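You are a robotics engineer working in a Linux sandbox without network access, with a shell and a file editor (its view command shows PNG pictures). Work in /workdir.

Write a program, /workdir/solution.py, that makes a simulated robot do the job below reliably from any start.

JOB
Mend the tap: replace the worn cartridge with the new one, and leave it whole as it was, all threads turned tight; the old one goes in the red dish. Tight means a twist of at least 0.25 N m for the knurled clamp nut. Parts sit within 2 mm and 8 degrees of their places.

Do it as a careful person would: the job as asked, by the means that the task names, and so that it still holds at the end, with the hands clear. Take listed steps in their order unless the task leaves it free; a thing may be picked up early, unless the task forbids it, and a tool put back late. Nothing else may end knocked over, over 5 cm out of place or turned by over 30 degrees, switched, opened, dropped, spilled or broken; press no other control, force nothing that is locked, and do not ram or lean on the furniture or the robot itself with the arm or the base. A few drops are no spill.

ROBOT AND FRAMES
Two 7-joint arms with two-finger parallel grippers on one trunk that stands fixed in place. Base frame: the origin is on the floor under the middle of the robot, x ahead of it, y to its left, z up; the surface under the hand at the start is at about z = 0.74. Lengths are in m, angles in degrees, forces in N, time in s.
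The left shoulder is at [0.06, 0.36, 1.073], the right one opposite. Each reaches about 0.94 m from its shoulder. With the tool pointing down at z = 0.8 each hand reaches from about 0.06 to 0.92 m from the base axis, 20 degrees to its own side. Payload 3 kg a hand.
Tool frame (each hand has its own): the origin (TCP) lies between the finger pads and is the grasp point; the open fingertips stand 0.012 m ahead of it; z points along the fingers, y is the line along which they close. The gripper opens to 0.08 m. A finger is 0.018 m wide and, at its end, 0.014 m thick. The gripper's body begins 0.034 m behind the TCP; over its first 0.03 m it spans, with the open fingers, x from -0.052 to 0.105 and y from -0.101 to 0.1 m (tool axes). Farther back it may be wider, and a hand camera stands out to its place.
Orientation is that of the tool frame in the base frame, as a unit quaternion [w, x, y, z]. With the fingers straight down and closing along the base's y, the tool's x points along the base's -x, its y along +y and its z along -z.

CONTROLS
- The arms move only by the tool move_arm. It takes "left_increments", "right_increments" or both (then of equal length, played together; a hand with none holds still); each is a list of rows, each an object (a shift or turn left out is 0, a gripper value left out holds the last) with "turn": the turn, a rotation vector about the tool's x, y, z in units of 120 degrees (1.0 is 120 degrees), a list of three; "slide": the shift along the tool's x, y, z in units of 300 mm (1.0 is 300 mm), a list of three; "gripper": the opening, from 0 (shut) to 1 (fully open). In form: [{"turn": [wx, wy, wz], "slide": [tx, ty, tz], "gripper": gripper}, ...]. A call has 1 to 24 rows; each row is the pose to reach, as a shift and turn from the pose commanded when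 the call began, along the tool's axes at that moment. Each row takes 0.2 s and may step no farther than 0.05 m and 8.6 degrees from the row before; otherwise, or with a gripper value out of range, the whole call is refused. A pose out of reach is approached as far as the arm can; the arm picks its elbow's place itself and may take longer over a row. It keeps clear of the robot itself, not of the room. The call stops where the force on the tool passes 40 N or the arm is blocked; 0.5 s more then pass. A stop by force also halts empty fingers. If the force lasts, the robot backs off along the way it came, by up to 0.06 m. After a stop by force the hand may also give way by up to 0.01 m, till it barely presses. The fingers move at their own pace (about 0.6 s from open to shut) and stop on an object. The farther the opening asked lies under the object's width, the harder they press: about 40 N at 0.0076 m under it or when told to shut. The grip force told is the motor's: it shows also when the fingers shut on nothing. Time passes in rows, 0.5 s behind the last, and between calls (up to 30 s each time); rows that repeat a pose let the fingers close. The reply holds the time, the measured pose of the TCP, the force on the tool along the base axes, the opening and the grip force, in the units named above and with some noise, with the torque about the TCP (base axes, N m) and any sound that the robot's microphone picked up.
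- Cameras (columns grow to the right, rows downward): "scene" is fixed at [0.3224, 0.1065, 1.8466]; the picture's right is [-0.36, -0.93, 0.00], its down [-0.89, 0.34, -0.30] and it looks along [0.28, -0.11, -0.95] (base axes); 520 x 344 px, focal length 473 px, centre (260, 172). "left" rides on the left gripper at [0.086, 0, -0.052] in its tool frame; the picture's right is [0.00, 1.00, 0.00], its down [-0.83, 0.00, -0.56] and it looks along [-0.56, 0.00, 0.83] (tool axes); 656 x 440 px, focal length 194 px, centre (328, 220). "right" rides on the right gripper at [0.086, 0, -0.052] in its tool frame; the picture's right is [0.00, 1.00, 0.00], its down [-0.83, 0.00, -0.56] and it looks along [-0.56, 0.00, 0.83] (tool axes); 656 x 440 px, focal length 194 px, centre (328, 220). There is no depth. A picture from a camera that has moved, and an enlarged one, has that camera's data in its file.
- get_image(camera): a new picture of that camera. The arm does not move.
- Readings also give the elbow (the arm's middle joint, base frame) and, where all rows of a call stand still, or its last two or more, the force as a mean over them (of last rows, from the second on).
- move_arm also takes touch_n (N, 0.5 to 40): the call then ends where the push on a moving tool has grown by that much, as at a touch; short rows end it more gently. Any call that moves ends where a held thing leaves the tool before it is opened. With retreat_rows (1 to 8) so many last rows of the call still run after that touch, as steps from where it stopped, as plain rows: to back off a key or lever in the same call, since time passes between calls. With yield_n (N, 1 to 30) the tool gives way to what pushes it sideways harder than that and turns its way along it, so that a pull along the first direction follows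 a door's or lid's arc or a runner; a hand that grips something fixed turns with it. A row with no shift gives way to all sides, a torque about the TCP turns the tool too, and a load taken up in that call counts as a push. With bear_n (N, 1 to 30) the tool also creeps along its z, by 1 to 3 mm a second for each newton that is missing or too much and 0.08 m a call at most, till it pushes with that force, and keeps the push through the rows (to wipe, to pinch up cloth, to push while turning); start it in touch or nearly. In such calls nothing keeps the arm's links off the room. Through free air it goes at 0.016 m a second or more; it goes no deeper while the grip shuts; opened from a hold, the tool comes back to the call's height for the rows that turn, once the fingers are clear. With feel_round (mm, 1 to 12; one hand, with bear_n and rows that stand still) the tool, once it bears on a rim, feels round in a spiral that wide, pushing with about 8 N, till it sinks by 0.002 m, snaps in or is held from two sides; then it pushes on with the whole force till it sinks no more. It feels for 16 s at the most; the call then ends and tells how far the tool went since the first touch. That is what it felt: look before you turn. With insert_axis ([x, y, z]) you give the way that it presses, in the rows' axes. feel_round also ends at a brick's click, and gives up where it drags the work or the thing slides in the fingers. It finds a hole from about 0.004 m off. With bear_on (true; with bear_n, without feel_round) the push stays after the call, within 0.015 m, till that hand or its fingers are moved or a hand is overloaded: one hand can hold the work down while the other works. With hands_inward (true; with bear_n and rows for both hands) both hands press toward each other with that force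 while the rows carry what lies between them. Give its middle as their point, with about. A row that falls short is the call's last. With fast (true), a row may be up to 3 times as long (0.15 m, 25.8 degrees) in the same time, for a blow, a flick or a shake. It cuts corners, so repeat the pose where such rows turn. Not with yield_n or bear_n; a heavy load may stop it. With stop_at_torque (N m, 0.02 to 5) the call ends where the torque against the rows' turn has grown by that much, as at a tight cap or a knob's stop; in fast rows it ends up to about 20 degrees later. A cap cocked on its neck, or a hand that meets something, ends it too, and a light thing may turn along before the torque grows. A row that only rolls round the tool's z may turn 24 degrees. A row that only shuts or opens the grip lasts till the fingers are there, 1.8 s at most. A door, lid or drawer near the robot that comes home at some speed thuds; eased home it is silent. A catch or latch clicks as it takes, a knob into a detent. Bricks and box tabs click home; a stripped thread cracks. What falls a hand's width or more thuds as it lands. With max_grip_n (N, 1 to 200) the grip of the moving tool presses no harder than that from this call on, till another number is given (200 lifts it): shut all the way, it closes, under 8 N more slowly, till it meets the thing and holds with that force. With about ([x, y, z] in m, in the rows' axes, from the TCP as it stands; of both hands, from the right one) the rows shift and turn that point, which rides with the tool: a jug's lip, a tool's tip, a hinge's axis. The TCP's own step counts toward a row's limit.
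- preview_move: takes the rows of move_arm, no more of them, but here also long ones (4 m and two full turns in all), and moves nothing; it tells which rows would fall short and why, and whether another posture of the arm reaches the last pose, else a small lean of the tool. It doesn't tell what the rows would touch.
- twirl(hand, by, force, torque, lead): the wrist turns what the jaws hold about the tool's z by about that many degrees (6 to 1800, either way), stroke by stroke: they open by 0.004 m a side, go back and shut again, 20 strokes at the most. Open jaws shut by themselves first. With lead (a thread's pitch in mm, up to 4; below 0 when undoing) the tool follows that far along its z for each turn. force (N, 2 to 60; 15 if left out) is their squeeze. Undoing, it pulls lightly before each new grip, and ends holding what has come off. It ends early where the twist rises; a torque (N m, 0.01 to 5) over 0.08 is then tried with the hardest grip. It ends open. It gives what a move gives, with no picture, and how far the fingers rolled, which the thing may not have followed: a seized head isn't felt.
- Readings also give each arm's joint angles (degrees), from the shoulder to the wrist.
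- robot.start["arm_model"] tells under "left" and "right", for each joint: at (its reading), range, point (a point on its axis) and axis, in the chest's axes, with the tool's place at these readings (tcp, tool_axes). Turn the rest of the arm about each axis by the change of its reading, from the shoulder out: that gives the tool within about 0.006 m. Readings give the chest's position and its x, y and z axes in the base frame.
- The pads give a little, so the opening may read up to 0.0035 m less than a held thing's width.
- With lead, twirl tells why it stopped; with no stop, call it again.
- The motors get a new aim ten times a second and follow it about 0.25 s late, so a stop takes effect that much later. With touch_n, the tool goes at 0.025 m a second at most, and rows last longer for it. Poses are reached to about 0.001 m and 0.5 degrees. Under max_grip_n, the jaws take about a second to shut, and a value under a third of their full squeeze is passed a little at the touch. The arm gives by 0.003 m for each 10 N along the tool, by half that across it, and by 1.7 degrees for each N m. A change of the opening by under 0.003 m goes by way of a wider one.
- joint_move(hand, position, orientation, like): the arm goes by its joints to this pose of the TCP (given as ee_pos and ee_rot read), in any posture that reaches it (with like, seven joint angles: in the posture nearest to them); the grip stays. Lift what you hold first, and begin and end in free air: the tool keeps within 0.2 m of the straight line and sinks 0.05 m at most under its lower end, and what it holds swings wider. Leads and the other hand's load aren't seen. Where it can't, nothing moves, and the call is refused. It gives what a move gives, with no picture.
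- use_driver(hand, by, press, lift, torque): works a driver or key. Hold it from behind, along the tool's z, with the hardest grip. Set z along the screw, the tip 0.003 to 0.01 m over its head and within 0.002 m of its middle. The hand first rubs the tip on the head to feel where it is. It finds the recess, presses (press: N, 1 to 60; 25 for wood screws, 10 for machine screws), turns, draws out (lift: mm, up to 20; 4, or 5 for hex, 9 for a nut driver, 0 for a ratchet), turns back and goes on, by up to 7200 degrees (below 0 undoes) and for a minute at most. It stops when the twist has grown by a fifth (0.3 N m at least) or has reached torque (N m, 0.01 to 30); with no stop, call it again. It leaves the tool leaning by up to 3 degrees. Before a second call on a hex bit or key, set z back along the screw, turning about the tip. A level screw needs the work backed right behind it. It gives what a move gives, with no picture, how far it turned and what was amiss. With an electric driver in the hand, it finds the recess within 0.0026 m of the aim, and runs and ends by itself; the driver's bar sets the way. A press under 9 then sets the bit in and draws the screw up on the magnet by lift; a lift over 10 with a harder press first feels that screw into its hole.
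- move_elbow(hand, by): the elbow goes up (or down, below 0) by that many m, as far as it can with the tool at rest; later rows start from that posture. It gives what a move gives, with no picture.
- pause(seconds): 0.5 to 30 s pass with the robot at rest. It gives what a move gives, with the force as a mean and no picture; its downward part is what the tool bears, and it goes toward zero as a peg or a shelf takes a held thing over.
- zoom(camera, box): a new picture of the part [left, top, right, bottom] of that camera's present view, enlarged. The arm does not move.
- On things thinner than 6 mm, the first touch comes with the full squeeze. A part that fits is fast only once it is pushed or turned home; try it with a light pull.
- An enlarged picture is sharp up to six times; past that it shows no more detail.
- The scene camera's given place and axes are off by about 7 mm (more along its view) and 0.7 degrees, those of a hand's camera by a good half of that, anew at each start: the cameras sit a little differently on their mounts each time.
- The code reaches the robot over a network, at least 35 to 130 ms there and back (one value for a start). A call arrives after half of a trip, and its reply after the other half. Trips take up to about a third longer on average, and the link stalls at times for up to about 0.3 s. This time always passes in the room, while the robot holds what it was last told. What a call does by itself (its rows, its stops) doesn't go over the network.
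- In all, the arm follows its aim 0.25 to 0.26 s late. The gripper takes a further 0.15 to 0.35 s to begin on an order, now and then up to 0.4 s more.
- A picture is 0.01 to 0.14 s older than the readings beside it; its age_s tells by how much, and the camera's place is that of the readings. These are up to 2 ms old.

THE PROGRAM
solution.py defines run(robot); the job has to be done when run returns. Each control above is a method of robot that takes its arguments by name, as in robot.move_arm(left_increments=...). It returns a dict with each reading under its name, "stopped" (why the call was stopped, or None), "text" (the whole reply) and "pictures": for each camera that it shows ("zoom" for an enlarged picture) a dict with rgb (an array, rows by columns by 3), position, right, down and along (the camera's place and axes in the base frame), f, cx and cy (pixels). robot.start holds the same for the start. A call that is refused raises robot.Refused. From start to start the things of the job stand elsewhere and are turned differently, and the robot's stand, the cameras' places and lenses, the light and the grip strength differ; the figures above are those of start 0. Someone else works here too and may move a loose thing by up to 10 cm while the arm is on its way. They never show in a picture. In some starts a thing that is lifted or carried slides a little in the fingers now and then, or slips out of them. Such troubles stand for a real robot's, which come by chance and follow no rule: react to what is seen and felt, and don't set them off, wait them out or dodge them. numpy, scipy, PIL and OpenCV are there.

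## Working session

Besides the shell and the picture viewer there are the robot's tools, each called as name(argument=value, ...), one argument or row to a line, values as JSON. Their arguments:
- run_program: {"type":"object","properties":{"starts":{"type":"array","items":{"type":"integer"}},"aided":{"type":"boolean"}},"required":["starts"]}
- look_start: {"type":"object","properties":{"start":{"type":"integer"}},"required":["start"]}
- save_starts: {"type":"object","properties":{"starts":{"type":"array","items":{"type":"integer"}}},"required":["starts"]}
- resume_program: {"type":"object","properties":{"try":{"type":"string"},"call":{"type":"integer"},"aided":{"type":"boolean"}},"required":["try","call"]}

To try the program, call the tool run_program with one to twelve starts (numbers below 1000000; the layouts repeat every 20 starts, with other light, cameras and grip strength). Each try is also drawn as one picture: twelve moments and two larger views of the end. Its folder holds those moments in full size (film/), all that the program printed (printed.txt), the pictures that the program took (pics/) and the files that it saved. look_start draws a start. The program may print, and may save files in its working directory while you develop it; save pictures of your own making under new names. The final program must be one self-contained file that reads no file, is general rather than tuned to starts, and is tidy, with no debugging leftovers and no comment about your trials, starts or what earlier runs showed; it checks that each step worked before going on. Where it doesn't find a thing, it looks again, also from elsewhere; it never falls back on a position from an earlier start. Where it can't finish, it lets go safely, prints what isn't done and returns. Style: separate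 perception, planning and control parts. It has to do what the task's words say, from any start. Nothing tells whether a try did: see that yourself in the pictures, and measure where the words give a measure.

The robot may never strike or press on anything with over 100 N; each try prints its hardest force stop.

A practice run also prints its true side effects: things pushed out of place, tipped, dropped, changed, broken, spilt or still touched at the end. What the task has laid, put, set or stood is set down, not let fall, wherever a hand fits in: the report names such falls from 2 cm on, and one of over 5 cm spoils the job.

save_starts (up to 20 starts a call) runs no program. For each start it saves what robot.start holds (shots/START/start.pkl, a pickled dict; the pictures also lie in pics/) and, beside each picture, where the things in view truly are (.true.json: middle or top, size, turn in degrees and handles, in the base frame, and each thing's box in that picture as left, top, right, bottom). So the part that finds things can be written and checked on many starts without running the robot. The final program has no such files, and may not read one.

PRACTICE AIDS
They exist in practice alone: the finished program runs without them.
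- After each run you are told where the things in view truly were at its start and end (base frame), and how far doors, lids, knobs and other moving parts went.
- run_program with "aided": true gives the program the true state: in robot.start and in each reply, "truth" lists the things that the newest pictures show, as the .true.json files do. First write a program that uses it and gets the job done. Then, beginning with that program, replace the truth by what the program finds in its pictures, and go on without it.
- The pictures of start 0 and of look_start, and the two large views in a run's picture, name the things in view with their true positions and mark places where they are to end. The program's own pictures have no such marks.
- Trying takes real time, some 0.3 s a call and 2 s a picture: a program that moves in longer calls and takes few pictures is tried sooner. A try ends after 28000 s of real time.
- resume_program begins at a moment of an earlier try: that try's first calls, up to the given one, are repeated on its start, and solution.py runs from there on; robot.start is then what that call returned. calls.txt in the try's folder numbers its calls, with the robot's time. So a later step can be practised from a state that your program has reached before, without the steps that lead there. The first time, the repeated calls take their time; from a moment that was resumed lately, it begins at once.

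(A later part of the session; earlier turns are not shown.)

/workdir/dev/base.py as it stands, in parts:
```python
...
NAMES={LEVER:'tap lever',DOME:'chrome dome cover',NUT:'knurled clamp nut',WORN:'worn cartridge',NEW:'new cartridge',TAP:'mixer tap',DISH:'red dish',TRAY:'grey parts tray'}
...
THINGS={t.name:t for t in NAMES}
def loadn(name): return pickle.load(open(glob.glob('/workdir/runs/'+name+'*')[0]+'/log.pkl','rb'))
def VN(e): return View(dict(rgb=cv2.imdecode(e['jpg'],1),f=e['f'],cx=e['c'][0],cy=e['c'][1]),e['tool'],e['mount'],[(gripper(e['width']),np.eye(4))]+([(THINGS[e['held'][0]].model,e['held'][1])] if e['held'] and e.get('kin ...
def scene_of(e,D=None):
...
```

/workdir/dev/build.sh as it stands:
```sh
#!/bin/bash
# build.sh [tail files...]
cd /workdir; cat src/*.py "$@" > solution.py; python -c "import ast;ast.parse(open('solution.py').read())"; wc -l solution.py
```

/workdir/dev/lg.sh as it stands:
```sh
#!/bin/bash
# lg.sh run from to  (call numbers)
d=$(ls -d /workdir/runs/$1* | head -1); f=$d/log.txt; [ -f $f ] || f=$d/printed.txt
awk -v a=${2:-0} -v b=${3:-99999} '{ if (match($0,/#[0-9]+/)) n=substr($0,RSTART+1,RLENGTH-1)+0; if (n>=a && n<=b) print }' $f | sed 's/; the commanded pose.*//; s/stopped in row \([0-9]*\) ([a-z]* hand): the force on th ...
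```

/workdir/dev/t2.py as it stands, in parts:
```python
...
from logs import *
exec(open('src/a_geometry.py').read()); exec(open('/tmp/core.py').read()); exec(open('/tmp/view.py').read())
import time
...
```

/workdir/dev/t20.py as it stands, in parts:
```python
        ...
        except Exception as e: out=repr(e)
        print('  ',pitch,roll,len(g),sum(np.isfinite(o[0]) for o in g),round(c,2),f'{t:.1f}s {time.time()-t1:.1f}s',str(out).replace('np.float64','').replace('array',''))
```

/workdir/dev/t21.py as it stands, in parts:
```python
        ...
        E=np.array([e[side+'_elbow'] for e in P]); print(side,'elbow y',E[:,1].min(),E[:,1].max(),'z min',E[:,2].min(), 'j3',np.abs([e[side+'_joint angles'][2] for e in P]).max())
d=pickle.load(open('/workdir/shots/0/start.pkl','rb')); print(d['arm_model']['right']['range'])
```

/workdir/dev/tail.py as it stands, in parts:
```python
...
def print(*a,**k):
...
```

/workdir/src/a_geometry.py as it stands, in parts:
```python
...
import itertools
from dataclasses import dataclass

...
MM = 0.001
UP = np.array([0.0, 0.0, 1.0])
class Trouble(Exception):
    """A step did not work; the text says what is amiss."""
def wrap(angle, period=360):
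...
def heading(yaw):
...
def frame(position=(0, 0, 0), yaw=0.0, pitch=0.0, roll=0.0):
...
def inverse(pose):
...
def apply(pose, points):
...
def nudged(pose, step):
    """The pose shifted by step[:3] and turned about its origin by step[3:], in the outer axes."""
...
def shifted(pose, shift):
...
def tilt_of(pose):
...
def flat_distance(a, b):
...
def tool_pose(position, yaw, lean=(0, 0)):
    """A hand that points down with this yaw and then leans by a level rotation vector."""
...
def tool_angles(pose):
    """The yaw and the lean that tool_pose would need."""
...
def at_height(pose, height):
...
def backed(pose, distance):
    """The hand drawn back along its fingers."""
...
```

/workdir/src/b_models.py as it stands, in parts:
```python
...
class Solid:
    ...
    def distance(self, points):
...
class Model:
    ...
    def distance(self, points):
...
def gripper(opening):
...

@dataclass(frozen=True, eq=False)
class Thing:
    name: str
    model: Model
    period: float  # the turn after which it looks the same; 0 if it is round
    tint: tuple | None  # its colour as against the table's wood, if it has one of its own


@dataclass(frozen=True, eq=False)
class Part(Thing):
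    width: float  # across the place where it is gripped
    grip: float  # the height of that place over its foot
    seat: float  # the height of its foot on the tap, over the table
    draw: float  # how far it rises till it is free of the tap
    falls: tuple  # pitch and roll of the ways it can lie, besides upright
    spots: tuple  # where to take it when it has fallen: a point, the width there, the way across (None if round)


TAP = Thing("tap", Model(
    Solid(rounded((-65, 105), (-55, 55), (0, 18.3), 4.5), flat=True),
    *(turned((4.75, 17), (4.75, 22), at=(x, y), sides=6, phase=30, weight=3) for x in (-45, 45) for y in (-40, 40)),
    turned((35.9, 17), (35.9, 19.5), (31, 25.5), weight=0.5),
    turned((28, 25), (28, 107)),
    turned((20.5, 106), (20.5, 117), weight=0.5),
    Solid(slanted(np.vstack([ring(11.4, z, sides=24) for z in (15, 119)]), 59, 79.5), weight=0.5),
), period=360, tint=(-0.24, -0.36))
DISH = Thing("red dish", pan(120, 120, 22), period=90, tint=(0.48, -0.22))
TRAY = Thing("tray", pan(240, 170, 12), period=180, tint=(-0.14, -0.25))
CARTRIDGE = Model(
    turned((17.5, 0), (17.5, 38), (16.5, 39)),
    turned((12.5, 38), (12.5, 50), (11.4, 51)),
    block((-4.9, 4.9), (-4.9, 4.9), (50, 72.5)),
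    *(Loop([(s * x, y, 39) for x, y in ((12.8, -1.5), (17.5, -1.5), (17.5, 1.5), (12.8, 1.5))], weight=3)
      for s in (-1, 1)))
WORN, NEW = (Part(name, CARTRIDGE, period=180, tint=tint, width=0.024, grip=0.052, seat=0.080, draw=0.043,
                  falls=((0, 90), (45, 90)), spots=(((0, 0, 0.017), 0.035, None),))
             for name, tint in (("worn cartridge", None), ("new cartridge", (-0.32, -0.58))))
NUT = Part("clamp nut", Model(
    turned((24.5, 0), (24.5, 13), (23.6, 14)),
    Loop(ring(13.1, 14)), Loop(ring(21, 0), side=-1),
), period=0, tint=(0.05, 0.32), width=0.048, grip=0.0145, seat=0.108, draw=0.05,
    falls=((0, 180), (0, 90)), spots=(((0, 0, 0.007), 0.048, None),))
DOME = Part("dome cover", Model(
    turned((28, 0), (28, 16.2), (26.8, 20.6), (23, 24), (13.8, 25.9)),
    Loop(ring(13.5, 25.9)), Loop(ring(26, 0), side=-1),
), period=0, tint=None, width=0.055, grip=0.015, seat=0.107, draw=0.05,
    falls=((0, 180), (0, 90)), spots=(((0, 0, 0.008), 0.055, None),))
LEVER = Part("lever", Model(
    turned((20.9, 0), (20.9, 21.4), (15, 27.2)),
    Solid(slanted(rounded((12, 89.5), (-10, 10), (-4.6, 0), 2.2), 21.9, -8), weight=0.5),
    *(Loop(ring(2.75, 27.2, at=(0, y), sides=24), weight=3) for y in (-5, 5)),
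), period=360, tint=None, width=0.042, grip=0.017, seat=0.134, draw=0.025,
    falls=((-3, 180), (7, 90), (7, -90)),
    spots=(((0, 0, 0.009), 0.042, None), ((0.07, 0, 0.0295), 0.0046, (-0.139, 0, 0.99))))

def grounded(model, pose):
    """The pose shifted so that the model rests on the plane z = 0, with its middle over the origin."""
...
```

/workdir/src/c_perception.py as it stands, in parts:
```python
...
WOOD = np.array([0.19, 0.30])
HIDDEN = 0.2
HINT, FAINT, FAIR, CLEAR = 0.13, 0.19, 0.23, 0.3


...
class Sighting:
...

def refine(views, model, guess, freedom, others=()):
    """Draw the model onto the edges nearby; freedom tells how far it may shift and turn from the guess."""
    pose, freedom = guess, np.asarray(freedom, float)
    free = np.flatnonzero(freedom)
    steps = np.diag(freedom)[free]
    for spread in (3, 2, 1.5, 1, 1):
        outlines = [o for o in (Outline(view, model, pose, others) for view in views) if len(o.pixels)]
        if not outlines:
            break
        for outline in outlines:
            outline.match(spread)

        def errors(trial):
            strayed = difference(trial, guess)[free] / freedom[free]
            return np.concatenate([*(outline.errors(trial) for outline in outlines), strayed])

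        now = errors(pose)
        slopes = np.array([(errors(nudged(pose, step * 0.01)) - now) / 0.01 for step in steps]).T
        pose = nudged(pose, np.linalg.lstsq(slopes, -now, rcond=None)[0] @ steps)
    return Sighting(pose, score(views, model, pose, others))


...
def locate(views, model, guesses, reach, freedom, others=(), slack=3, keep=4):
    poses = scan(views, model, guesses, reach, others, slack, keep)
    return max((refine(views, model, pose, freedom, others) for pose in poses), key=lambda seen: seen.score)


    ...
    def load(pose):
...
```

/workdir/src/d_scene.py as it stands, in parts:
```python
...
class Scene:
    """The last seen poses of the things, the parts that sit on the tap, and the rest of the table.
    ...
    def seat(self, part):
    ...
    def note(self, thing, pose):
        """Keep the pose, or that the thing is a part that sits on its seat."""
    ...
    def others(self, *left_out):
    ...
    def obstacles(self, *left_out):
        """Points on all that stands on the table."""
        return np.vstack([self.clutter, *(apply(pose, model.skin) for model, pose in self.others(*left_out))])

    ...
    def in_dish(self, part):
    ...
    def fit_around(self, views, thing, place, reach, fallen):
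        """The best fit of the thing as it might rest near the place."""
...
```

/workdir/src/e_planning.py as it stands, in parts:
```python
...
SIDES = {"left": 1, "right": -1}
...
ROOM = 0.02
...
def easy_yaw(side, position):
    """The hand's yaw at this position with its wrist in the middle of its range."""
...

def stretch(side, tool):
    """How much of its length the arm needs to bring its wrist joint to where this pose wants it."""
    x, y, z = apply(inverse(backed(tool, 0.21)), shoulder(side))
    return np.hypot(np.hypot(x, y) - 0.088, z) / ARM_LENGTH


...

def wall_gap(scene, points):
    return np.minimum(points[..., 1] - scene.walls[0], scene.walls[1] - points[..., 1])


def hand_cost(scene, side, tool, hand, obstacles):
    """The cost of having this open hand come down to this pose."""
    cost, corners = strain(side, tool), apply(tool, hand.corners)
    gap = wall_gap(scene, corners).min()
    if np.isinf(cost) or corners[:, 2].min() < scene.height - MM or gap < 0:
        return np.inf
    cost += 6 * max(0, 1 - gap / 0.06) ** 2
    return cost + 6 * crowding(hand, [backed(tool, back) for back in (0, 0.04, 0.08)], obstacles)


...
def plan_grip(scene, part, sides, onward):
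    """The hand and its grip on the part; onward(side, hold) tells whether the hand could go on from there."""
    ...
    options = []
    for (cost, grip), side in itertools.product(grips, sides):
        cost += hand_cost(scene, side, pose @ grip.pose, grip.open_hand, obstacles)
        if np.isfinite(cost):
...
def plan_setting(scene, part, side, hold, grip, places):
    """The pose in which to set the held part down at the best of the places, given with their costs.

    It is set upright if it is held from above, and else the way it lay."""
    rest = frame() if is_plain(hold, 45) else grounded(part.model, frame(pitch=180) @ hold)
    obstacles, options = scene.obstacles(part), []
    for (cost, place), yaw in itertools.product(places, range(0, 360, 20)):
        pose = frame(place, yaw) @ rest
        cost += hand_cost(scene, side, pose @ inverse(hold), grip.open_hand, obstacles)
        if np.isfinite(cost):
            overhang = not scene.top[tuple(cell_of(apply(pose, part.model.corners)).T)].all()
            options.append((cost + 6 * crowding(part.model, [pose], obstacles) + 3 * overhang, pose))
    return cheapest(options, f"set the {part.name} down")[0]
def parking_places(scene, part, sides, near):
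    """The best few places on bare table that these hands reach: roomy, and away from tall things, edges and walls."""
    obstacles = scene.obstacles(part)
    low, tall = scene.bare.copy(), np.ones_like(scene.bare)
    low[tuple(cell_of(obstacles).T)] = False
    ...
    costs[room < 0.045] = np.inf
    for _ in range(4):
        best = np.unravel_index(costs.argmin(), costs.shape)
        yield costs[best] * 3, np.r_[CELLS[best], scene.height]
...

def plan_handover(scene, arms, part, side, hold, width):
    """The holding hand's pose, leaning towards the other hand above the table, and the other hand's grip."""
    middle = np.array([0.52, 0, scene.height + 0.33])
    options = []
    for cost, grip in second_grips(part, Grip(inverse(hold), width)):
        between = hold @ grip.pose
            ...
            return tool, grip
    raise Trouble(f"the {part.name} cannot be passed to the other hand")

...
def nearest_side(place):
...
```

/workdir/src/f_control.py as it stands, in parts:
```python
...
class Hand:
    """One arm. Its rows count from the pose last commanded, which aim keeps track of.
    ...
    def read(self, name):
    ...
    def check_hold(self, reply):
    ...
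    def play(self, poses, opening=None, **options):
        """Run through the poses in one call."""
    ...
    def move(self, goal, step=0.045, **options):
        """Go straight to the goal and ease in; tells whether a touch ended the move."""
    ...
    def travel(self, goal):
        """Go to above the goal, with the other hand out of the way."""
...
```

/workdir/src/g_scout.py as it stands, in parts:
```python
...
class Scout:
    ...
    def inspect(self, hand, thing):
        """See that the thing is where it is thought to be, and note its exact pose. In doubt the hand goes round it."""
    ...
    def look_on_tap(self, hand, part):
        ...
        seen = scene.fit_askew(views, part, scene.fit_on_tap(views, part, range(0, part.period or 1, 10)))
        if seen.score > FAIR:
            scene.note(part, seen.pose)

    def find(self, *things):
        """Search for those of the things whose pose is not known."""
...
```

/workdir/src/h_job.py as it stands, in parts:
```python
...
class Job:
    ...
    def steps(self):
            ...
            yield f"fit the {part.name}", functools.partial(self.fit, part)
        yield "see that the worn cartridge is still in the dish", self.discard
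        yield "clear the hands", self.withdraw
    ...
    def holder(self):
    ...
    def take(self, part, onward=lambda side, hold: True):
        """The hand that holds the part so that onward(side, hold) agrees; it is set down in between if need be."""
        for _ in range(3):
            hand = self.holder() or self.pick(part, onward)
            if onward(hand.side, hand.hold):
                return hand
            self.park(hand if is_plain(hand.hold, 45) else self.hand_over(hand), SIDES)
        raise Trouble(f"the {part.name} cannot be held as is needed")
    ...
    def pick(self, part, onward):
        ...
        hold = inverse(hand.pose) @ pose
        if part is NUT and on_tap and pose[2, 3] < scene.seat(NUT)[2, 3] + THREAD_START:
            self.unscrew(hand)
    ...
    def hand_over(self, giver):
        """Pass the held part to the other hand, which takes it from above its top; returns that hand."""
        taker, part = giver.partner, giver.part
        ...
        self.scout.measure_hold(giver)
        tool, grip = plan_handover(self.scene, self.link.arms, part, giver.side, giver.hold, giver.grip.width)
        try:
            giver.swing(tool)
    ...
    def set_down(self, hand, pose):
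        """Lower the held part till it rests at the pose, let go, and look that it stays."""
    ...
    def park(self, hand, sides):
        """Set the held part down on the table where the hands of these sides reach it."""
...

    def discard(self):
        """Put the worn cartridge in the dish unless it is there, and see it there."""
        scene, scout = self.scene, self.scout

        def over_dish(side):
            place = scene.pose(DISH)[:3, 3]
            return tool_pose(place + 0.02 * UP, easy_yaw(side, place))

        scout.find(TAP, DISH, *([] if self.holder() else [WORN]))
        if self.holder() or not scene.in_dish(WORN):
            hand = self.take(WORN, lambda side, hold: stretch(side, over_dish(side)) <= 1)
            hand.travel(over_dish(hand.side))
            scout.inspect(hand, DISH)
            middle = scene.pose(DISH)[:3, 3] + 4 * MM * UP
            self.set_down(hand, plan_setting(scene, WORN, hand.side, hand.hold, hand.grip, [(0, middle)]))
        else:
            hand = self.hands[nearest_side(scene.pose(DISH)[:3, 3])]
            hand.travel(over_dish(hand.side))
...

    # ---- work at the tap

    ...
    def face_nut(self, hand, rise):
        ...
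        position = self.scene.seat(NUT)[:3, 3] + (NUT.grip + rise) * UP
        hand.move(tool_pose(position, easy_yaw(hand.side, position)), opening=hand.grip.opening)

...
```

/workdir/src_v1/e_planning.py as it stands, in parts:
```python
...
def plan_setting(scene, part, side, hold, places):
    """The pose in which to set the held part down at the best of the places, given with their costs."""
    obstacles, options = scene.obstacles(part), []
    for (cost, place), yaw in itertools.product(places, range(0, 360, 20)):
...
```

```bash
cd /workdir && dev/lg.sh 034_start3 150 642 170 | grep "fit_\|Try" | awk '{ if (match($0,/s=-?[0-9.]+/)) { s=substr($0,RSTART+2,RLENGTH-2)+0; if (s>0.17) print } else print }' | head -50;  dev/lg.sh 034_start6 80 866 170 | grep "fit_" | awk '{ if (match($0,/s=-?[0-9.]+/)) { s=substr($0,RSTART+2,RLENGTH-2)+0; if (s>0.17) print } }' | head
```

```text
Trying to take the clamp nut off: the clamp nut slipped out of the fingers.
 #170 fit_around1 clamp nut s=0.26 p=[ 0.8409 -0.1632 0.7643] yaw=169.8 tilt=90.0 err [ 264.1 -724.3 757.3] tyaw -112.0 ttilt 180
 #171 fit_around1 clamp nut s=0.28 p=[0.5602 0.0246 0.7643] yaw=51.3 tilt=90.0 err [ -12.3 -547.7 757.3] tyaw -112.0 ttilt 180
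 #172 fit_around1 clamp nut s=0.35 p=[0.8102 0.0228 0.7643] yaw=11.2 tilt=90.0 err [ 233.6 -552.1 757.3] tyaw -112.0 ttilt 180
 #182 fit_around3 clamp nut s=0.23 p=[0.8132 0.0079 0.7643] yaw=-171.1 tilt=90.0 err [ 234.1 -553.2 757.3] tyaw -112.0 ttilt 180
 #182 fit_askew3 clamp nut s=0.23 p=[0.8132 0.0079 0.7643] yaw=-171.1 tilt=90.0 err [ 234.1 -553.2 757.3] tyaw -112.0 ttilt 180
 #197 fit_around1 clamp nut s=0.42 p=[0.3645 0.009 0.7643] yaw=15.0 tilt=90.0 err [-211.7 -565.7 757.3] tyaw -112.0 ttilt 180
 #217 fit_around1 clamp nut s=0.46 p=[0.8065 0.0929 0.7643] yaw=-179.8 tilt=90.0 err [ 228.5 -468.1 757.3] tyaw -112.0 ttilt 180
 #241 fit_around1 clamp nut s=0.27 p=[ 1.151 -0.4313 0.7643] yaw=166.2 tilt=90.0 err [ 574.6 -992.6 757.3] tyaw -112.0 ttilt 180
 #242 fit_around1 clamp nut s=0.31 p=[1.1137 0.5542 0.7643] yaw=-129.0 tilt=90.0 err [530.3 -9.4 757.3] tyaw -112.0 ttilt 180
 #269 fit_around1 clamp nut s=0.24 p=[1.1281 0.4795 0.7643] yaw=-160.8 tilt=90.0 err [547.8 -81.9 757.3] tyaw -112.0 ttilt 180
 #292 fit_around1 clamp nut s=0.28 p=[1.1338 0.5399 0.7643] yaw=49.8 tilt=90.0 err [561.1 -32.7 757.3] tyaw -112.0 ttilt 180
 #293 fit_around1 clamp nut s=0.26 p=[1.132 0.4937 0.7643] yaw=-123.3 tilt=90.0 err [548.1 -70.5 757.3] tyaw -112.0 ttilt 180
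 #294 fit_around1 clamp nut s=0.29 p=[0.4549 0.6283 0.7643] yaw=-89.2 tilt=90.0 err [-130.1 60.2 757.3] tyaw -112.0 ttilt 180
 #297 fit_around1 clamp nut s=0.23 p=[ 1.1314 -0.4211 0.7643] yaw=-2.1 tilt=90.0 err [ 553.2 -996.1 757.3] tyaw -112.0 ttilt 180
 #319 fit_around1 clamp nut s=0.25 p=[1.1228 0.5932 0.7643] yaw=31.8 tilt=90.0 err [548.5 19.3 757.3] tyaw -112.0 ttilt 180
 #339 fit_around1 clamp nut s=0.25 p=[ 1.1051 -0.549 0.7643] yaw=152.0 tilt=90.0 err [ 530.4 -1110.8 757.3] tyaw -112.0 ttilt 180
 #369 fit_around1 clamp nut s=0.30 p=[1.1328 0.5792 0.7643] yaw=21.4 tilt=90.0 err [557.3 4.7 757.3] tyaw -112.0 ttilt 180
Trying to take the clamp nut off: the clamp nut is not found.
 #395 fit_around1 clamp nut s=0.23 p=[ 0.841 -0.1633 0.7643] yaw=169.8 tilt=90.0 err [ 264.2 -724.4 757.3] tyaw -112.0 ttilt 180
 #396 fit_around1 clamp nut s=0.36 p=[0.8103 0.022 0.7643] yaw=11.1 tilt=90.0 err [ 233.7 -552.9 757.3] tyaw -112.0 ttilt 180
 #405 fit_around3 clamp nut s=0.22 p=[0.8126 0.0081 0.7643] yaw=-171.3 tilt=90.0 err [ 233.5 -553. 757.3] tyaw -112.0 ttilt 180
 #405 fit_askew3 clamp nut s=0.22 p=[0.8126 0.0081 0.7643] yaw=-171.3 tilt=90.0 err [ 233.5 -553. 757.3] tyaw -112.0 ttilt 180
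 #415 fit_around3 clamp nut s=0.20 p=[ 0.8311 -0.146 0.7643] yaw=-1.5 tilt=90.0 err [ 252.9 -721. 757.3] tyaw -112.0 ttilt 180
 #415 fit_askew3 clamp nut s=0.20 p=[ 0.8311 -0.146 0.7643] yaw=-1.5 tilt=90.0 err [ 252.9 -721. 757.3] tyaw -112.0 ttilt 180
 #420 fit_around1 clamp nut s=0.22 p=[ 0.3401 -0.0123 0.7643] yaw=-165.0 tilt=90.0 err [-239.7 -573.5 757.3] tyaw -112.0 ttilt 180
 #421 fit_around1 clamp nut s=0.23 p=[0.3645 0.0736 0.7643] yaw=-179.2 tilt=90.0 err [-213.6 -487.4 757.3] tyaw -112.0 ttilt 180
 #450 fit_around1 clamp nut s=0.45 p=[0.8055 0.093 0.7643] yaw=-179.8 tilt=90.0 err [ 227.4 -468. 757.3] tyaw -112.0 ttilt 180
 #470 fit_askew3 clamp nut s=0.18 p=[0.608 0.129 0.7467] yaw=-156.0 tilt=74.9 err [ 27.1 -432.9 741.5] tyaw -112.0 ttilt 180
 #475 fit_around1 clamp nut s=0.29 p=[1.1105 0.4844 0.7643] yaw=47.7 tilt=90.0 err [537.7 -88.3 757.3] tyaw -112.0 ttilt 180
 #476 fit_around1 clamp nut s=0.30 p=[ 1.1094 -0.4075 0.7643] yaw=-14.8 tilt=90.0 err [ 529.6 -982.2 757.3] tyaw -112.0 ttilt 180
 #499 fit_around1 clamp nut s=0.26 p=[1.1269 0.48 0.7643] yaw=-160.6 tilt=90.0 err [546.5 -81.4 757.3] tyaw -112.0 ttilt 180
 #518 fit_around1 clamp nut s=0.24 p=[1.1329 0.538 0.7643] yaw=51.3 tilt=90.0 err [560.3 -34.4 757.3] tyaw -112.0 ttilt 180
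 #519 fit_around1 clamp nut s=0.33 p=[0.4545 0.6239 0.7643] yaw=-88.1 tilt=90.0 err [-130.5 55.6 757.3] tyaw -112.0 ttilt 180
 #541 fit_around1 clamp nut s=0.30 p=[1.1278 0.5644 0.7643] yaw=-148.9 tilt=90.0 err [546.2 2.4 757.3] tyaw -112.0 ttilt 180
 #556 fit_around1 clamp nut s=0.26 p=[ 1.1127 -0.5221 0.7643] yaw=-29.1 tilt=90.0 err [ 531.3 -1096.2 757.3] tyaw -112.0 ttilt 180
 #583 fit_around1 clamp nut s=0.31 p=[1.1374 0.5806 0.7643] yaw=21.4 tilt=90.0 err [561.9 6. 757.3] tyaw -112.0 ttilt 180
Trying to take the clamp nut off: the clamp nut is not found.
 #603 fit_askew3 clamp nut s=0.24 p=[ 0.6206 -0.014 0.8402] yaw=-129.3 tilt=15.4 err [ 40.7 -581.7 840. ] tyaw -112.0 ttilt 180
 #605 fit_again1 clamp nut s=0.30 p=[ 0.6205 -0.0151 0.8402] yaw=-134.9 tilt=15.4 err [ 40.7 -582.7 840. ] tyaw -112.0 ttilt 180
Trying to take the clamp nut off: the nut does not come off its thread.
 #622 fit_askew3 clamp nut s=0.22 p=[ 0.6207 -0.0134 0.8407] yaw=-128.0 tilt=16.4 err [ 40.9 -580.7 840.4] tyaw -112.0 ttilt 180
 #627 fit_around1 clamp nut s=0.24 p=[ 0.8171 -0.1595 0.7643] yaw=170.3 tilt=90.0 err [ 240.3 -720.6 757.3] tyaw -112.0 ttilt 180
 #629 fit_around1 clamp nut s=0.30 p=[0.8091 0.0216 0.7643] yaw=12.0 tilt=90.0 err [ 232.5 -553.2 757.3] tyaw -112.0 ttilt 180
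 #631 fit_around1 clamp nut s=0.24 p=[ 0.5371 -0.0674 0.7823] yaw=-39.2 tilt=90.0 err [ -45.3 -640.9 775.3] tyaw -112.0 ttilt 180
 #640 fit_around3 clamp nut s=0.23 p=[0.8132 0.0078 0.7643] yaw=-171.2 tilt=90.0 err [ 234.1 -553.3 757.3] tyaw -112.0 ttilt 180
 #640 fit_askew3 clamp nut s=0.23 p=[0.8132 0.0078 0.7643] yaw=-171.2 tilt=90.0 err [ 234.1 -553.3 757.3] tyaw -112.0 ttilt 180
Trying to take the clamp nut off: no hand can get hold of the clamp nut.
Trying to take the clamp nut off: no hand can get hold of the clamp nut.
Trying to take the clamp nut off: no hand can get hold of the clamp nut.
 #90 fit_around1 lever s=0.22 p=[ 0.8623 -0.0833 0.7613] yaw=-160.7 tilt=90.0 err [132.1 -4.5 744.2] tyaw 44.0 ttilt 175
 #109 fit_around1 lever s=0.19 p=[ 0.4078 -0.1513 0.7613] yaw=-6.2 tilt=90.0 err [-260.7 -32. 744.2] tyaw 44.0 ttilt 175
 #110 fit_around1 lever s=0.23 p=[ 0.4202 -0.0258 0.7613] yaw=-18.6 tilt=90.0 err [-257.2 53.3 744.2] tyaw 44.0 ttilt 175
 #169 fit_around1 lever s=0.22 p=[0.8598 0.0309 0.7613] yaw=37.9 tilt=90.0 err [193. 144.3 744.2] tyaw 44.0 ttilt 175
 #199 fit_around1 lever s=0.26 p=[ 0.5013 -0.7116 0.7613] yaw=-89.5 tilt=90.0 err [-219.5 -639.5 744.2] tyaw 44.0 ttilt 175
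 #224 fit_around1 lever s=0.22 p=[ 0.8619 -0.0839 0.7613] yaw=-160.8 tilt=90.0 err [131.6 -5.1 744.2] tyaw 44.0 ttilt 175
 #236 fit_askew3 lever s=0.18 p=[ 0.8147 -0.0404 0.7638] yaw=-88.9 tilt=91.6 err [128.4 32.2 755. ] tyaw 44.0 ttilt 175
 #245 fit_around1 lever s=0.21 p=[ 0.4056 -0.1512 0.7613] yaw=-5.9 tilt=90.0 err [-263.1 -31.7 744.2] tyaw 44.0 ttilt 175
 #246 fit_around1 lever s=0.23 p=[ 0.4206 -0.0262 0.7613] yaw=-18.4 tilt=90.0 err [-256.8 53. 744.2] tyaw 44.0 ttilt 175
 #294 fit_around1 lever s=0.21 p=[0.9106 0.0607 0.7613] yaw=-150.9 tilt=90.0 err [185.4 135.4 744.2] tyaw 44.0 ttilt 175
```

```bash
cd /workdir/dev && cat > t25.py <<'EOF'
from base import *
D=loadn(sys.argv[1]); a,b=int(sys.argv[2]),int(sys.argv[3]); last=None
for e in D['log']:
    if a<=e['call']<=b:
        s=[(n.split()[-1],e['truth'][n]['centre'],e['truth'][n]['yaw'],e['truth'][n]['tilt']) for n in sys.argv[4:] if n in e['truth']]
        if s!=last: print(e['call'],s)
        last=s
EOF
python t25.py 034_start5 128 180 'mixer tap' 'knurled clamp nut'; grep -A1 "#153" ../runs/034_start5/log.txt | cut -c1-400; for r in 034_start3 034_start4 034_start5; do ./lg.sh $r 0 200 150 | grep "askew\|INJ"; done; ./lg.sh 034_start3 595 615 200
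```

```text
128 [('tap', [0.464, -0.036, 0.798], -42.0, 0), ('nut', [0.443, -0.017, 0.855], -42.0, 0)]
143 [('tap', [0.464, -0.036, 0.798], -41.0, 0), ('nut', [0.443, -0.017, 0.861], 139.0, 0)]
161 [('tap', [0.465, -0.034, 0.798], -30.0, 0), ('nut', [0.582, 0.04, 0.766], 60.0, 0)]
166 [('tap', [0.465, -0.034, 0.798], -30.0, 0), ('nut', [0.58, 0.04, 0.747], 60.0, 0)]
      #153 t=413 r play ['touch_n'] p=[0.4435, -0.0171, 0.868] F=[-1.3, 0.1, -0.4] Tz=-0.04 w=0.0777 g=0.1    
      >> chest axes: [[1.0, 0.0, 0.0], [0.0, 1.0, 0.0], [0.0, 0.0, 1.0]] | fingers rolled: -361.0 | strokes: 4 | stopped: it has come off its thread and is still held
INJECT drop lever over at [ 0.5592 -0.439 0.9647]
 #74 fit_askew3 lever s=0.47 p=[ 0.5587 -0.4392 0.7398] yaw=-139.7 err [-0.2 -0.2 -1.1] tyaw -140.0
INJECT drop dome cover mid at [ 0.6445 -0.0933 0.9656]
 #110 fit_askew3 dome cover s=0.17 p=[ 0.622 -0.0176 0.8355] yaw=-129.5 tilt=14.4 err [-119.4 160.6 96. ] tyaw -129.0 ttilt 180
 #123 fit_askew3 dome cover s=0.47 p=[ 0.7408 -0.1758 0.7643] yaw=-1.2 tilt=179.6 err [-0.1 -0.9 -0.7] tyaw -129.0 ttilt 180
INJECT drop clamp nut mid at [ 0.601 -0.0028 0.9645]
 #163 fit_askew3 clamp nut s=0.13 p=[ 0.6205 -0.0141 0.8421] yaw=-132.1 tilt=17.3 err [ 42.6 -580.1 841.8] tyaw -112.0 ttilt 180
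 #182 fit_askew3 clamp nut s=0.23 p=[0.8132 0.0079 0.7643] yaw=-171.1 tilt=90.0 err [ 234.1 -553.2 757.3] tyaw -112.0 ttilt 180
 #191 fit_askew3 clamp nut s=0.15 p=[0.5836 0.0262 0.7482] yaw=52.5 tilt=85.7 err [ 11. -546.3 741.7] tyaw -112.0 ttilt 180
INJECT drop lever lift at [ 0.5818 -0.1076 0.9147]
 #71 fit_askew3 lever s=0.39 p=[ 0.5823 -0.1087 0.874 ] yaw=-107.8 tilt=1.5 err [-0.3 -0.5 0.1] tyaw -108.0 ttilt 3
INJECT drop dome cover lift at [ 0.5835 -0.1092 0.9118]
 #105 fit_askew3 dome cover s=0.29 p=[ 0.5826 -0.1086 0.8465] yaw=-108.2 tilt=0.1 err [-0.5 -0.6 0.4] tyaw -108.0
 #141 fit_askew3 clamp nut s=0.48 p=[ 0.5822 -0.1082 0.8543] yaw=-108.2 tilt=0.2 err [ 0.2 -0.1 0.3] tyaw 72.0
INJECT drop clamp nut mid at [ 0.6868 -0.1835 0.9635]
 #167 fit_askew3 clamp nut s=0.39 p=[ 0.6906 -0.1778 0.7392] yaw=-0.2 err [-0.4 0.2 -0.8] tyaw -105.0
INJECT drop worn cartridge over at [ 0.6173 -0.3255 0.9649]
INJECT drop lever mid at [ 0.45 -0.2982 0.965 ]
 #95 fit_askew3 lever s=0.44 p=[ 0.4505 -0.2995 0.7401] yaw=-42.1 tilt=0.6 err [-0.2 -0.2 -0.6] tyaw -42.0
INJECT drop clamp nut rise at [ 0.4419 -0.0182 0.9646]
 #148 fit_askew3 clamp nut s=0.46 p=[ 0.4428 -0.0172 0.8544] yaw=-41.5 tilt=0.1 err [-0.2 -0.2 0.4] tyaw 139.0
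INJECT drop worn cartridge over at [ 0.4832 -0.2167 0.9649]
 #596 t=1534 r joint_move ['hand', 'position', 'orientation', 'like'] p=[0.5439, 0.0044, 1.03] F=[-0.8, 0.3, 0.2] Tz=0.01 w=0.078 g=0.1 [36.7, 11.9, 0.2, 109.4, 0.1, 58.5, -39.6]
 #602 t=1548 r joint_move ['hand', 'position', 'orientation', 'like'] p=[0.6654, 0.0519, 1.0299] F=[0.5, -0.6, 0.6] Tz=0.0 w=0.078 g=0.0 [34.6, 36.5, -0.5, 71.6, 0.2, 72.0, 67.6]
 #603 fit_on_tap3 clamp nut s=0.00 p=[ 0.6208 -0.0156 0.8532] yaw=-129.9 tilt=0.2 gap [-1.1 -1.1 5.4] err [ 42.8 -583.7 853.2] tyaw -112.0 ttilt 180
 #603 fit_askew3 clamp nut s=0.24 p=[ 0.6206 -0.014 0.8402] yaw=-129.3 tilt=15.4 err [ 40.7 -581.7 840. ] tyaw -112.0 ttilt 180
 #605 fit_again1 clamp nut s=0.30 p=[ 0.6205 -0.0151 0.8402] yaw=-134.9 tilt=15.4 err [ 40.7 -582.7 840. ] tyaw -112.0 ttilt 180
 #608 t=1562 r play ['touch_n'] p=[0.616, -0.0143, 0.8574] F=[0.0, -0.5, 0.1] Tz=0.02 w=0.078 g=0.1 TOUCH10
 >> chest axes: [[1.0, 0.0, 0.0], [0.0, 1.0, 0.0], [0.0, 0.0, 1.0]] | fingers rolled: -37.0 | strokes: 2 | stopped: the grip shut on nothing
 #609 t=1592 r twirl ['hand', 'force', 'by', 'lead'] p=[0.6169, -0.0172, 0.8733] F=[0.6, 0.5, -0.6] Tz=-0.06 w=0.0243 g=29.2 the grip shut on nothing -37.0 [21.4, 30.3, 10.9, 109.7, -14.7, 33.6, -9.3]
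 >> chest axes: [[1.0, 0.0, 0.0], [0.0, 1.0, 0.0], [0.0, 0.0, 1.0]] | fingers rolled: -204.0 | strokes: 6 | stopped: it turns too hard, or the strokes slip, at about 0.39 N m
 #610 t=1634 r twirl ['hand', 'force', 'by', 'lead'] p=[0.6196, -0.015, 0.878] F=[0.1, -0.6, -0.2] Tz=0.01 w=0.0383 g=0.0 it turns too hard, or the strokes slip, at about 0.39 N m -204.0 [14.8, 31.6, 
 >> chest axes: [[1.0, 0.0, 0.0], [0.0, 1.0, 0.0], [0.0, 0.0, 1.0]] | fingers rolled: -161.0 | strokes: 3 | stopped: the grip shut on nothing
 #611 t=1666 r twirl ['hand', 'force', 'by', 'lead'] p=[0.6206, -0.0124, 0.885] F=[1.2, -0.5, 0.4] Tz=-0.08 w=0.0121 g=17.3 the grip shut on nothing -161.0 [16.4, 31.5, 16.7, 105.7, -14.2, 40.2, -28.4
 >> chest axes: [[1.0, 0.0, 0.0], [0.0, 1.0, 0.0], [0.0, 0.0, 1.0]] | fingers rolled: -91.0 | strokes: 5 | stopped: it turns too hard, or the strokes slip, at about 0.60 N m
 #612 t=1697 r twirl ['hand', 'force', 'by', 'lead'] p=[0.6247, -0.015, 0.8857] F=[-0.8, 0.1, 0.7] Tz=-0.03 w=0.0201 g=0.0 it turns too hard, or the strokes slip, at about 0.60 N m -91.0 [0.8, 36.4, 3
Trying to take the clamp nut off: the nut does not come off its thread.
#612 t=1697 pick ['clamp nut'] []
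 #614 t=1701 r joint_move ['hand', 'position', 'orientation', 'like'] p=[0.624, -0.0156, 0.9651] F=[0.4, 0.6, -0.5] Tz=-0.02 w=0.0201 g=0.0 [31.6, 23.6, 0.1, 103.1, -2.2, 49.4, -140.6]
```

```bash
cd /workdir && python - <<'EOF'
def sub(path, old, new):
    s = open(path).read(); assert old in s, (path, old); open(path, 'w').write(s.replace(old, new, 1))
P='src/b_models.py'
sub(P,"falls=((0, 90), (45, 90)), spots=(((0, 0, 0.017), 0.035, None),))",
"""falls=((0, 90), (45, 90)),
                  spots=(((0, 0, 0.017), 0.035, None), ((0, 0, 0.05), 0.024, None), ((0, 0, 0.036), 0.072, (0, 0, 1))))""")
sub(P,"falls=((0, 180), (0, 90)), spots=(((0, 0, 0.007)","falls=((0, 180),), spots=(((0, 0, 0.007)")
sub(P,"falls=((0, 180), (0, 90)), spots=(((0, 0, 0.008)","falls=((0, 180),), spots=(((0, 0, 0.008)")
sub(P,"((0.07, 0, 0.0295), 0.0046","((0.08, 0, 0.031), 0.0046")
P='src/d_scene.py'
sub(P,'''        """Points on all that stands on the table."""
        return np.vstack([self.clutter, *(apply(pose, model.skin) for model, pose in self.others(*left_out))])''',
'''        """Points on the known things."""
        return np.vstack([np.zeros((0, 3)), *(apply(pose, model.skin) for model, pose in self.others(*left_out))])''')
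P='src/e_planning.py'
s=open(P).read()
a=s.index('@dataclass(frozen=True, eq=False)\nclass Grip'); b=s.index('def wall_gap')
s=s[:a]+'''@dataclass(frozen=True, eq=False)
class Grip:
    """A way to take a part, and the pose in which the part can be set down from it."""

    pose: np.ndarray  # the hand in the part's frame
    width: float  # of the part between the fingers
    opening: float  # of the fingers as they come
    rest: np.ndarray

    def passes(self, part):
        """Whether the fingers are clear of the rest of the part as they close."""
        return gripper(self.width + 4 * MM).distance(apply(inverse(self.pose), part.model.skin)).min() > 0


def is_plain(hold):
    """Whether the hand holds the part from straight above its top, as fitting it needs."""
    return tilt_of(hold) > 172


def top_grips(part, leans=(0,)):
    """Grips from above the part's top, each with its cost."""
    for spin, lean in itertools.product(range(0, 360, 15), leans):
        pose = backed(frame(part.grip * UP, spin, pitch=180 + lean), 4 * MM if lean else 0)
        grip = Grip(pose, part.width, min(part.width + 0.03, 0.08), frame())
        if grip.passes(part):
            yield abs(wrap(spin, 180)) / 90 * {0: 0, 180: 0.3, 360: 1}[part.period] + (3 if lean else 0), grip


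def fallen_grips(part, pose):
    """Grips on a part that lies on its side or its head, each with its cost; best where the other hand can take over."""
    floor, rest = apply(pose, part.model.corners)[:, 2].min(), grounded(part.model, pose)
    for (point, width, across), spin, lean in itertools.product(part.spots, range(0, 360, 15), (0, -25, 25)):
        closing = pose[:3, :3] @ (heading(spin) if across is None else np.multiply(across, 1 - spin / 90))
        if abs(closing[2]) < 0.26 and (across is None or spin % 180 == 0):
            tool = tool_pose(apply(pose, point), np.degrees(np.arctan2(closing[1], closing[0])) - 90)
            tool = at_height(tool @ frame(pitch=lean), max(tool[2, 3], floor + (0.0165 if lean else 0.0145)))
            grip = Grip(inverse(pose) @ tool, width, min(width + 0.018, 0.08), rest)
            if grip.passes(part):
                passing = min((cost for cost, _ in second_grips(part, grip)), default=6)
                yield 5 * abs(closing[2]) + abs(lean) / 25 + passing, grip


def second_grips(part, held):
    """Grips for the other hand on a part that is held already, with costs for coming close to the first hand."""
    first = gripper(held.opening)
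    for cost, grip in top_grips(part):
        ways = [inverse(backed(grip.pose, back)) @ backed(held.pose, away)
                for back, away in ((0, 0), (0.025, 0), (0, 0.025))]
        second = gripper(grip.opening)
        gap = min(second.distance(np.vstack([apply(way, first.skin) for way in ways])).min(),
                  first.distance(np.vstack([apply(inverse(way), second.skin) for way in ways])).min())
        if gap > 3 * MM:
            yield cost + 3 * max(0, 1 - gap / 0.015), grip


def clearances(model, poses, points):
    """The gap between the points and each of the model's solids at the worst of these poses, up to ROOM."""
    near = points[flat_distance(points, poses[0][:3, 3]) < 0.2]
    local = np.vstack([apply(inverse(pose), near) for pose in poses])
    return np.array([solid.distance(local).min(initial=ROOM) for solid in model.solids])


def crowding(scene, model, poses, obstacles):
    """The cost of too little room for the model. Clutter is known only by its bounds, so it forbids nothing."""
    known, unknown = (clearances(model, poses, points) for points in (obstacles, scene.clutter))
    return 6 * np.sum((1 - np.minimum(known, unknown) / ROOM) ** 2) if known.min() > 1.5 * MM else np.inf


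'''+s[b:]
open(P,'w').write(s)
sub(P,'''def hand_cost(scene, side, tool, hand, obstacles):
    """The cost of having this open hand come down to this pose."""
    cost, corners''','''def hand_cost(scene, side, tool, opening, obstacles):
    """The cost of having the open hand come down to this pose."""
    hand = gripper(opening)
    cost, corners''')
sub(P,"return cost + 6 * crowding(hand, [backed(tool, back) for back in (0, 0.04, 0.08)], obstacles)",
"""way = [tool, backed(tool, 0.02), *(shifted(backed(tool, 0.04), rise * UP) for rise in (0, 0.04))]
    return cost + crowding(scene, hand, way, obstacles)""")
sub(P,"pose @ grip.pose, grip.open_hand, obstacles)","pose @ grip.pose, grip.opening, obstacles)")
sub(P,'''given with their costs.

    It is set upright if it is held from above, and else the way it lay."""
    rest = frame() if is_plain(hold, 45) else grounded(part.model, frame(pitch=180) @ hold)
''','''given with their costs."""
''')
sub(P,"pose = frame(place, yaw) @ rest","pose = frame(place, yaw) @ grip.rest")
sub(P,"pose @ inverse(hold), grip.open_hand, obstacles)","pose @ inverse(hold), grip.opening, obstacles)")
sub(P,"cost + 6 * crowding(part.model, [pose], obstacles)","cost + crowding(scene, part.model, [pose], obstacles)")
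sub(P,'''    obstacles = scene.obstacles(part)
    low, tall''','''    obstacles = np.vstack([scene.obstacles(part), scene.clutter])
    low, tall''')
sub(P,"def plan_handover(scene, arms, part, side, hold, width):","def plan_handover(scene, arms, part, side, hold, held):")
sub(P,'''above the table, and the other hand's grip."""''','''above the table, and the other hand's grip.

    None if the hands would be in each other's way."""''')
sub(P,"second_grips(part, Grip(inverse(hold), width)):","second_grips(part, replace(held, pose=inverse(hold))):")
sub(P,'''    raise Trouble(f"the {part.name} cannot be passed to the other hand")''','    return None')
sub('src/a_geometry.py','from dataclasses import dataclass','from dataclasses import dataclass, replace')
P='src/h_job.py'
sub(P,'''        for _ in range(3):
            hand = self.holder() or''','''        for _ in range(4):
            hand = self.holder() or''')
sub(P,"self.park(hand if is_plain(hand.hold, 45) else self.hand_over(hand), SIDES)","self.park(self.hand_over(hand) if tilt_of(hand.grip.rest) > 0 else hand, SIDES)")
sub(P,'''        """Pass the held part to the other hand, which takes it from above its top; returns that hand."""''',
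'''        """Let the other hand take the held part from above its top, if it can; returns the hand that then has it."""''')
sub(P,'''        tool, grip = plan_handover(self.scene, self.link.arms, part, giver.side, giver.hold, giver.grip.width)
''','''        plan = plan_handover(self.scene, self.link.arms, part, giver.side, giver.hold, giver.grip)
        if plan is None:
            return giver
        tool, grip = plan
''')
sub(P,"if part is NUT and on_tap and pose[2, 3] <","if part is NUT and on_tap and tilt_of(pose) < 5 and pose[2, 3] <")
s=open(P).read()
a=s.index('    def discard(self):'); b=s.index('    # ---- work at the tap')
s=s[:a]+'''    def discard(self):
        scene, scout = self.scene, self.scout
        scout.find(TAP, DISH)
        hand = self.take(WORN, lambda side, hold: stretch(side, easy_pose(side, scene.pose(DISH)[:3, 3])) <= 1)
        hand.travel(easy_pose(hand.side, scene.pose(DISH)[:3, 3]))
        scout.inspect(hand, DISH)
        middle = scene.pose(DISH)[:3, 3] + 4 * MM * UP
        self.set_down(hand, plan_setting(scene, WORN, hand.side, hand.hold, hand.grip, [(0, middle)]))
        scout.inspect(hand, DISH)
        if not scene.in_dish(WORN):
            raise Trouble("the worn cartridge is not in the dish")

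    def confirm_discarded(self):
        if self.holder() or not self.scout.check_dish():
            self.discard()

'''+s[b:]
open(P,'w').write(s)
sub(P,'still in the dish", self.discard','still in the dish", self.confirm_discarded')
sub(P,"hand.move(tool_pose(position, easy_yaw(hand.side, position)), opening","hand.move(easy_pose(hand.side, position), opening")
sub('src/e_planning.py','''def stretch(side, tool):''','''def easy_pose(side, position):
    return tool_pose(position, easy_yaw(side, position))


def stretch(side, tool):''')
P='src/g_scout.py'
sub(P,'''        if seen.score > FAIR:
            scene.note(part, seen.pose)

    def find''','''        rise = apply(seen.pose, part.model.middle)[2] - apply(scene.seat(part), part.model.middle)[2]
        if seen.score > FAIR and rise > -2.5 * MM:
            scene.note(part, seen.pose)

    def check_dish(self):
        """Tell whether the worn cartridge is in the dish."""
        self.find(TAP, DISH, WORN)
        place = self.scene.pose(DISH)[:3, 3]
        hand = self.hands[nearest_side(place)]
        hand.travel(easy_pose(hand.side, place))
        for thing in (WORN, DISH):
            self.inspect(hand, thing)
        return self.scene.in_dish(WORN)

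    def find''')
EOF
awk 'length>120{print FILENAME": "FNR}' src/*.py
cd dev; cat > t26.py <<'EOF'
from base import *
d=pickle.load(open('/workdir/shots/0/start.pkl','rb'))
for part in (NEW,NUT,DOME,LEVER):
    for pitch,roll in part.falls:
        P=shifted(grounded(part.model,frame(yaw=30,pitch=pitch,roll=roll)),(.6,-.2,.74)); t=time.time(); g=list(fallen_grips(part,P)); t=time.time()-t
        c,gr=min(g,key=lambda o:o[0],default=(np.inf,None)); t1=time.time()
        r=plan_handover(Scene(),d['arm_model'],part,'right',inverse(gr.pose),gr)
        out=r and (tool_angles(r[0]),tool_angles(r[0]@inverse(gr.pose)@r[1].pose))
        print(part.name,pitch,roll,len(g),sum(o[0]<6 for o in g),round(c,2),f'{t:.1f}s {time.time()-t1:.1f}s',str(out).replace('np.float64','').replace('array',''))
for run,call,part in (('034_start4',247,NEW),('034_start5',206,WORN)):
    D=loadn(run); e=[e for e in D['log'] if e['call']<=call][-1]; S=scene_of(e,D); S.walls=(-.65,.65); t=time.time()
    try:
        side,g=plan_grip(S,part,SIDES,lambda *a:False); print(run,side,g.width,tool_angles(S.pose(part)@g.pose),hand_cost(S,side,S.pose(part)@g.pose,g.opening,S.obstacles(part)),time.time()-t)
    except Trouble as x: print(run,x)
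EOF
python t26.py
```

```text
src/e_planning.py: 95
new cartridge 0 90 36 12 0.85 2.7s 0.2s (((89.99999999999999), ([45., -0.])), ((-75.00000000000001), ([-45.,   0.])))
new cartridge 45 90 36 12 0.7 2.7s 0.2s (((89.99999999999999), ([45., -0.])), ((-75.0), ([-45.,   0.])))
clamp nut 0 180 72 72 0.0 5.1s 0.2s (((119.99999999999999), ([90.,  0.])), ((-44.99999999999998), ([-90.,  -0.])))
dome cover 0 180 72 72 0.0 5.0s 0.2s (((119.99999999999999), ([90.,  0.])), ((-59.99999999999996), ([-90.,  -0.])))
lever -3 180 50 50 0.52 2.3s 0.2s (((45.0), ([88.5, -0. ])), ((-119.95854164110855), ([-94.5  ,  -0.003])))
lever 7 90 13 3 1.08 0.6s 0.1s (((-2.7871808087296325e-15), ([43.328, -0.   ])), ((-158.93261192983283), ([-43.055,  -7.915])))
lever 7 -90 13 3 1.08 0.6s 0.1s (((180.0), ([43.328,  0.   ])), ((-21.067388070167176), ([-43.055,   7.915])))
034_start4 left 0.072 (np.float64(-91.22736512836396), array([-0.,  0.])) 4.419373765117369 3.1681015491485596
034_start5 right 0.072 (np.float64(64.78800826030051), array([ 0., -0.])) 7.5374405548187005 2.269493341445923
```

```bash
cd /workdir && python - <<'EOF'
def sub(path, old, new):
    s = open(path).read(); assert old in s, (path, old); open(path, 'w').write(s.replace(old, new, 1))
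sub('src/e_planning.py','''"""Grips on a part that lies on its side or its head, each with its cost; best where the other hand can take over."""''','''"""Grips on a part that lies on its side or its head, each with its cost; best if the other hand can take over."""''')
sub('src/c_perception.py','    for spread in (3, 2, 1.5, 1, 1):\n','    for spread in SPREADS:\n')
sub('src/c_perception.py','HIDDEN = 0.2\n','HIDDEN = 0.2\nSPREADS = (3, 2, 1.5, 1, 1)\n')
EOF
cd dev; cat > t27.py <<'EOF'
from base import *
import base
cases=[]
for run in ('034_start3','034_start4','034_start5','033_start2','033_start9'):
    D=loadn(run); L=D['log']
    for i,e in enumerate(L):
        if e.get('thing') and NAMES[THINGS[e['thing']]] in e['truth']:
            th=THINGS[e['thing']]; t=e['truth'][NAMES[th]]; mid=apply(e['pose'],th.model.middle)
            if flat_distance(mid,t['centre'])>0.012 or t['centre'][2]<0.5 or t['centre'][2]>0.8: continue
            if e['kind']=='fit_around' and th is not TAP: cases.append((run,e,[VN(e)],th,mid,0.035+th.model.size[:2].min()/3,e['call']>60))
            if e['kind']=='fit_askew' and i>2 and L[i-2].get('score')==e['score']: cases.append((run,e,[VN(x) for x in L[i-2:i+1]],th,mid,0.025,True))
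print(len(cases))
for sp in ((3,2,1.5,1,1),(4,4,3,2,1.5,1,1),(6,4,3,2,1.5,1,1)):
    base.SPREADS=sp; out=[]; t=time.time()
    for run,e,vs,th,mid,reach,fallen in cases:
        S=scene_of(e); p=mid+[.006,-.004,0]; out.append(S.fit_around(vs,th,np.r_[p[:2],S.floor(p)],reach,fallen).score)
    print(sp,round(time.time()-t),np.mean(out).round(3),(np.array(out)*100).round().astype(int))
EOF
python t27.py
```

```text
44
(3, 2, 1.5, 1, 1) 124 0.367 [51 51 50 34 38 45 44 47 45 41 40 42 39 42 39 39 34 35 30 32 36 22 43 41 42 42 38 42 19 32 20 32 33 19 32 19 32 19 32 40 35 51 45 34]
(4, 4, 3, 2, 1.5, 1, 1) 127 0.393 [51 51 50 49 43 44 44 47 45 41 40 52 39 42 39 39 34 35 30 64 41 22 44 41 42 42 40 42 25 32 26 32 33 27 32 25 32 25 35 41 35 51 54 34]
(6, 4, 3, 2, 1.5, 1, 1) 129 0.394 [51 51 50 49 43 44 44 47 45 41 40 52 39 42 39 39 34 35 30 64 41 22 44 41 42 42 40 42 25 32 27 32 33 27 32 26 32 26 35 41 35 51 56 34]
```

```bash
cd /workdir && python - <<'EOF'
def sub(path, old, new):
    s = open(path).read(); assert old in s, (path, old); open(path, 'w').write(s.replace(old, new, 1))
P='src/c_perception.py'
sub(P,'SPREADS = (3, 2, 1.5, 1, 1)\n','')
sub(P,'    for spread in SPREADS:\n','    for spread in (slack, slack, 3, 2, 1.5, 1, 1):\n')
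sub(P,'def refine(views, model, guess, freedom, others=()):','def refine(views, model, guess, freedom, others=(), slack=3):')
sub(P,'''    return max((refine(views, model, pose, freedom, others) for pose in poses), key=lambda seen: seen.score)''',
'''    return max((refine(views, model, pose, freedom, others, slack) for pose in poses), key=lambda seen: seen.score)''')
EOF
cat > dev/probe.py <<'EOF'


# ---- dev: injected drops
_RNG=[None]; _ARM=[None]; P_DROP=0.75
_attempt=attempt
def attempt(name,step,count):
    if _RNG[0] is None: _RNG[0]=np.random.default_rng(int(abs(_J[0].link.readings['left_ee_pos'][0]*1e4+_J[0].link.readings['right_ee_pos'][1]*1e7)))
    on=name.startswith(('take','put','fit')) and _RNG[0].random()<(1 if 'cartridge' in name else P_DROP)
    _ARM[0]=_RNG[0].uniform(0.01,0.04) if on and not name.startswith('fit') else _RNG[0].uniform(0.02,0.13) if on else None
    return _attempt(name,step,4)
def _drop(h):
    print(f'INJECT drop {h.part.name} {_ARM[0]:.3f} at {h.pose[:3,3]}'); _ARM[0]=None
    h.play([shifted(h.aim,[.002*k,0,.01*k]) for k in (1,2,3,3)],opening=min(.08,h.grip.width+0.008))
    h.check_hold({'stopped':'left the tool'})
_rise=Hand.rise
def _r(self):
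    if self.part and _ARM[0]:
        self.move(nudged(shifted(self.aim,_ARM[0]*UP),[0,0,0,*_RNG[0].normal(0,5,2),0])); _drop(self)
    _rise(self)
Hand.rise=_r
_ch=Hand.check_hold
def _k(self,reply):
    _ch(self,reply)
EOF
dev/build.sh dev/tail.py dev/probe.py; awk 'length>120{print FILENAME": "FNR}' src/*.py
```

```text
1755 solution.py
```

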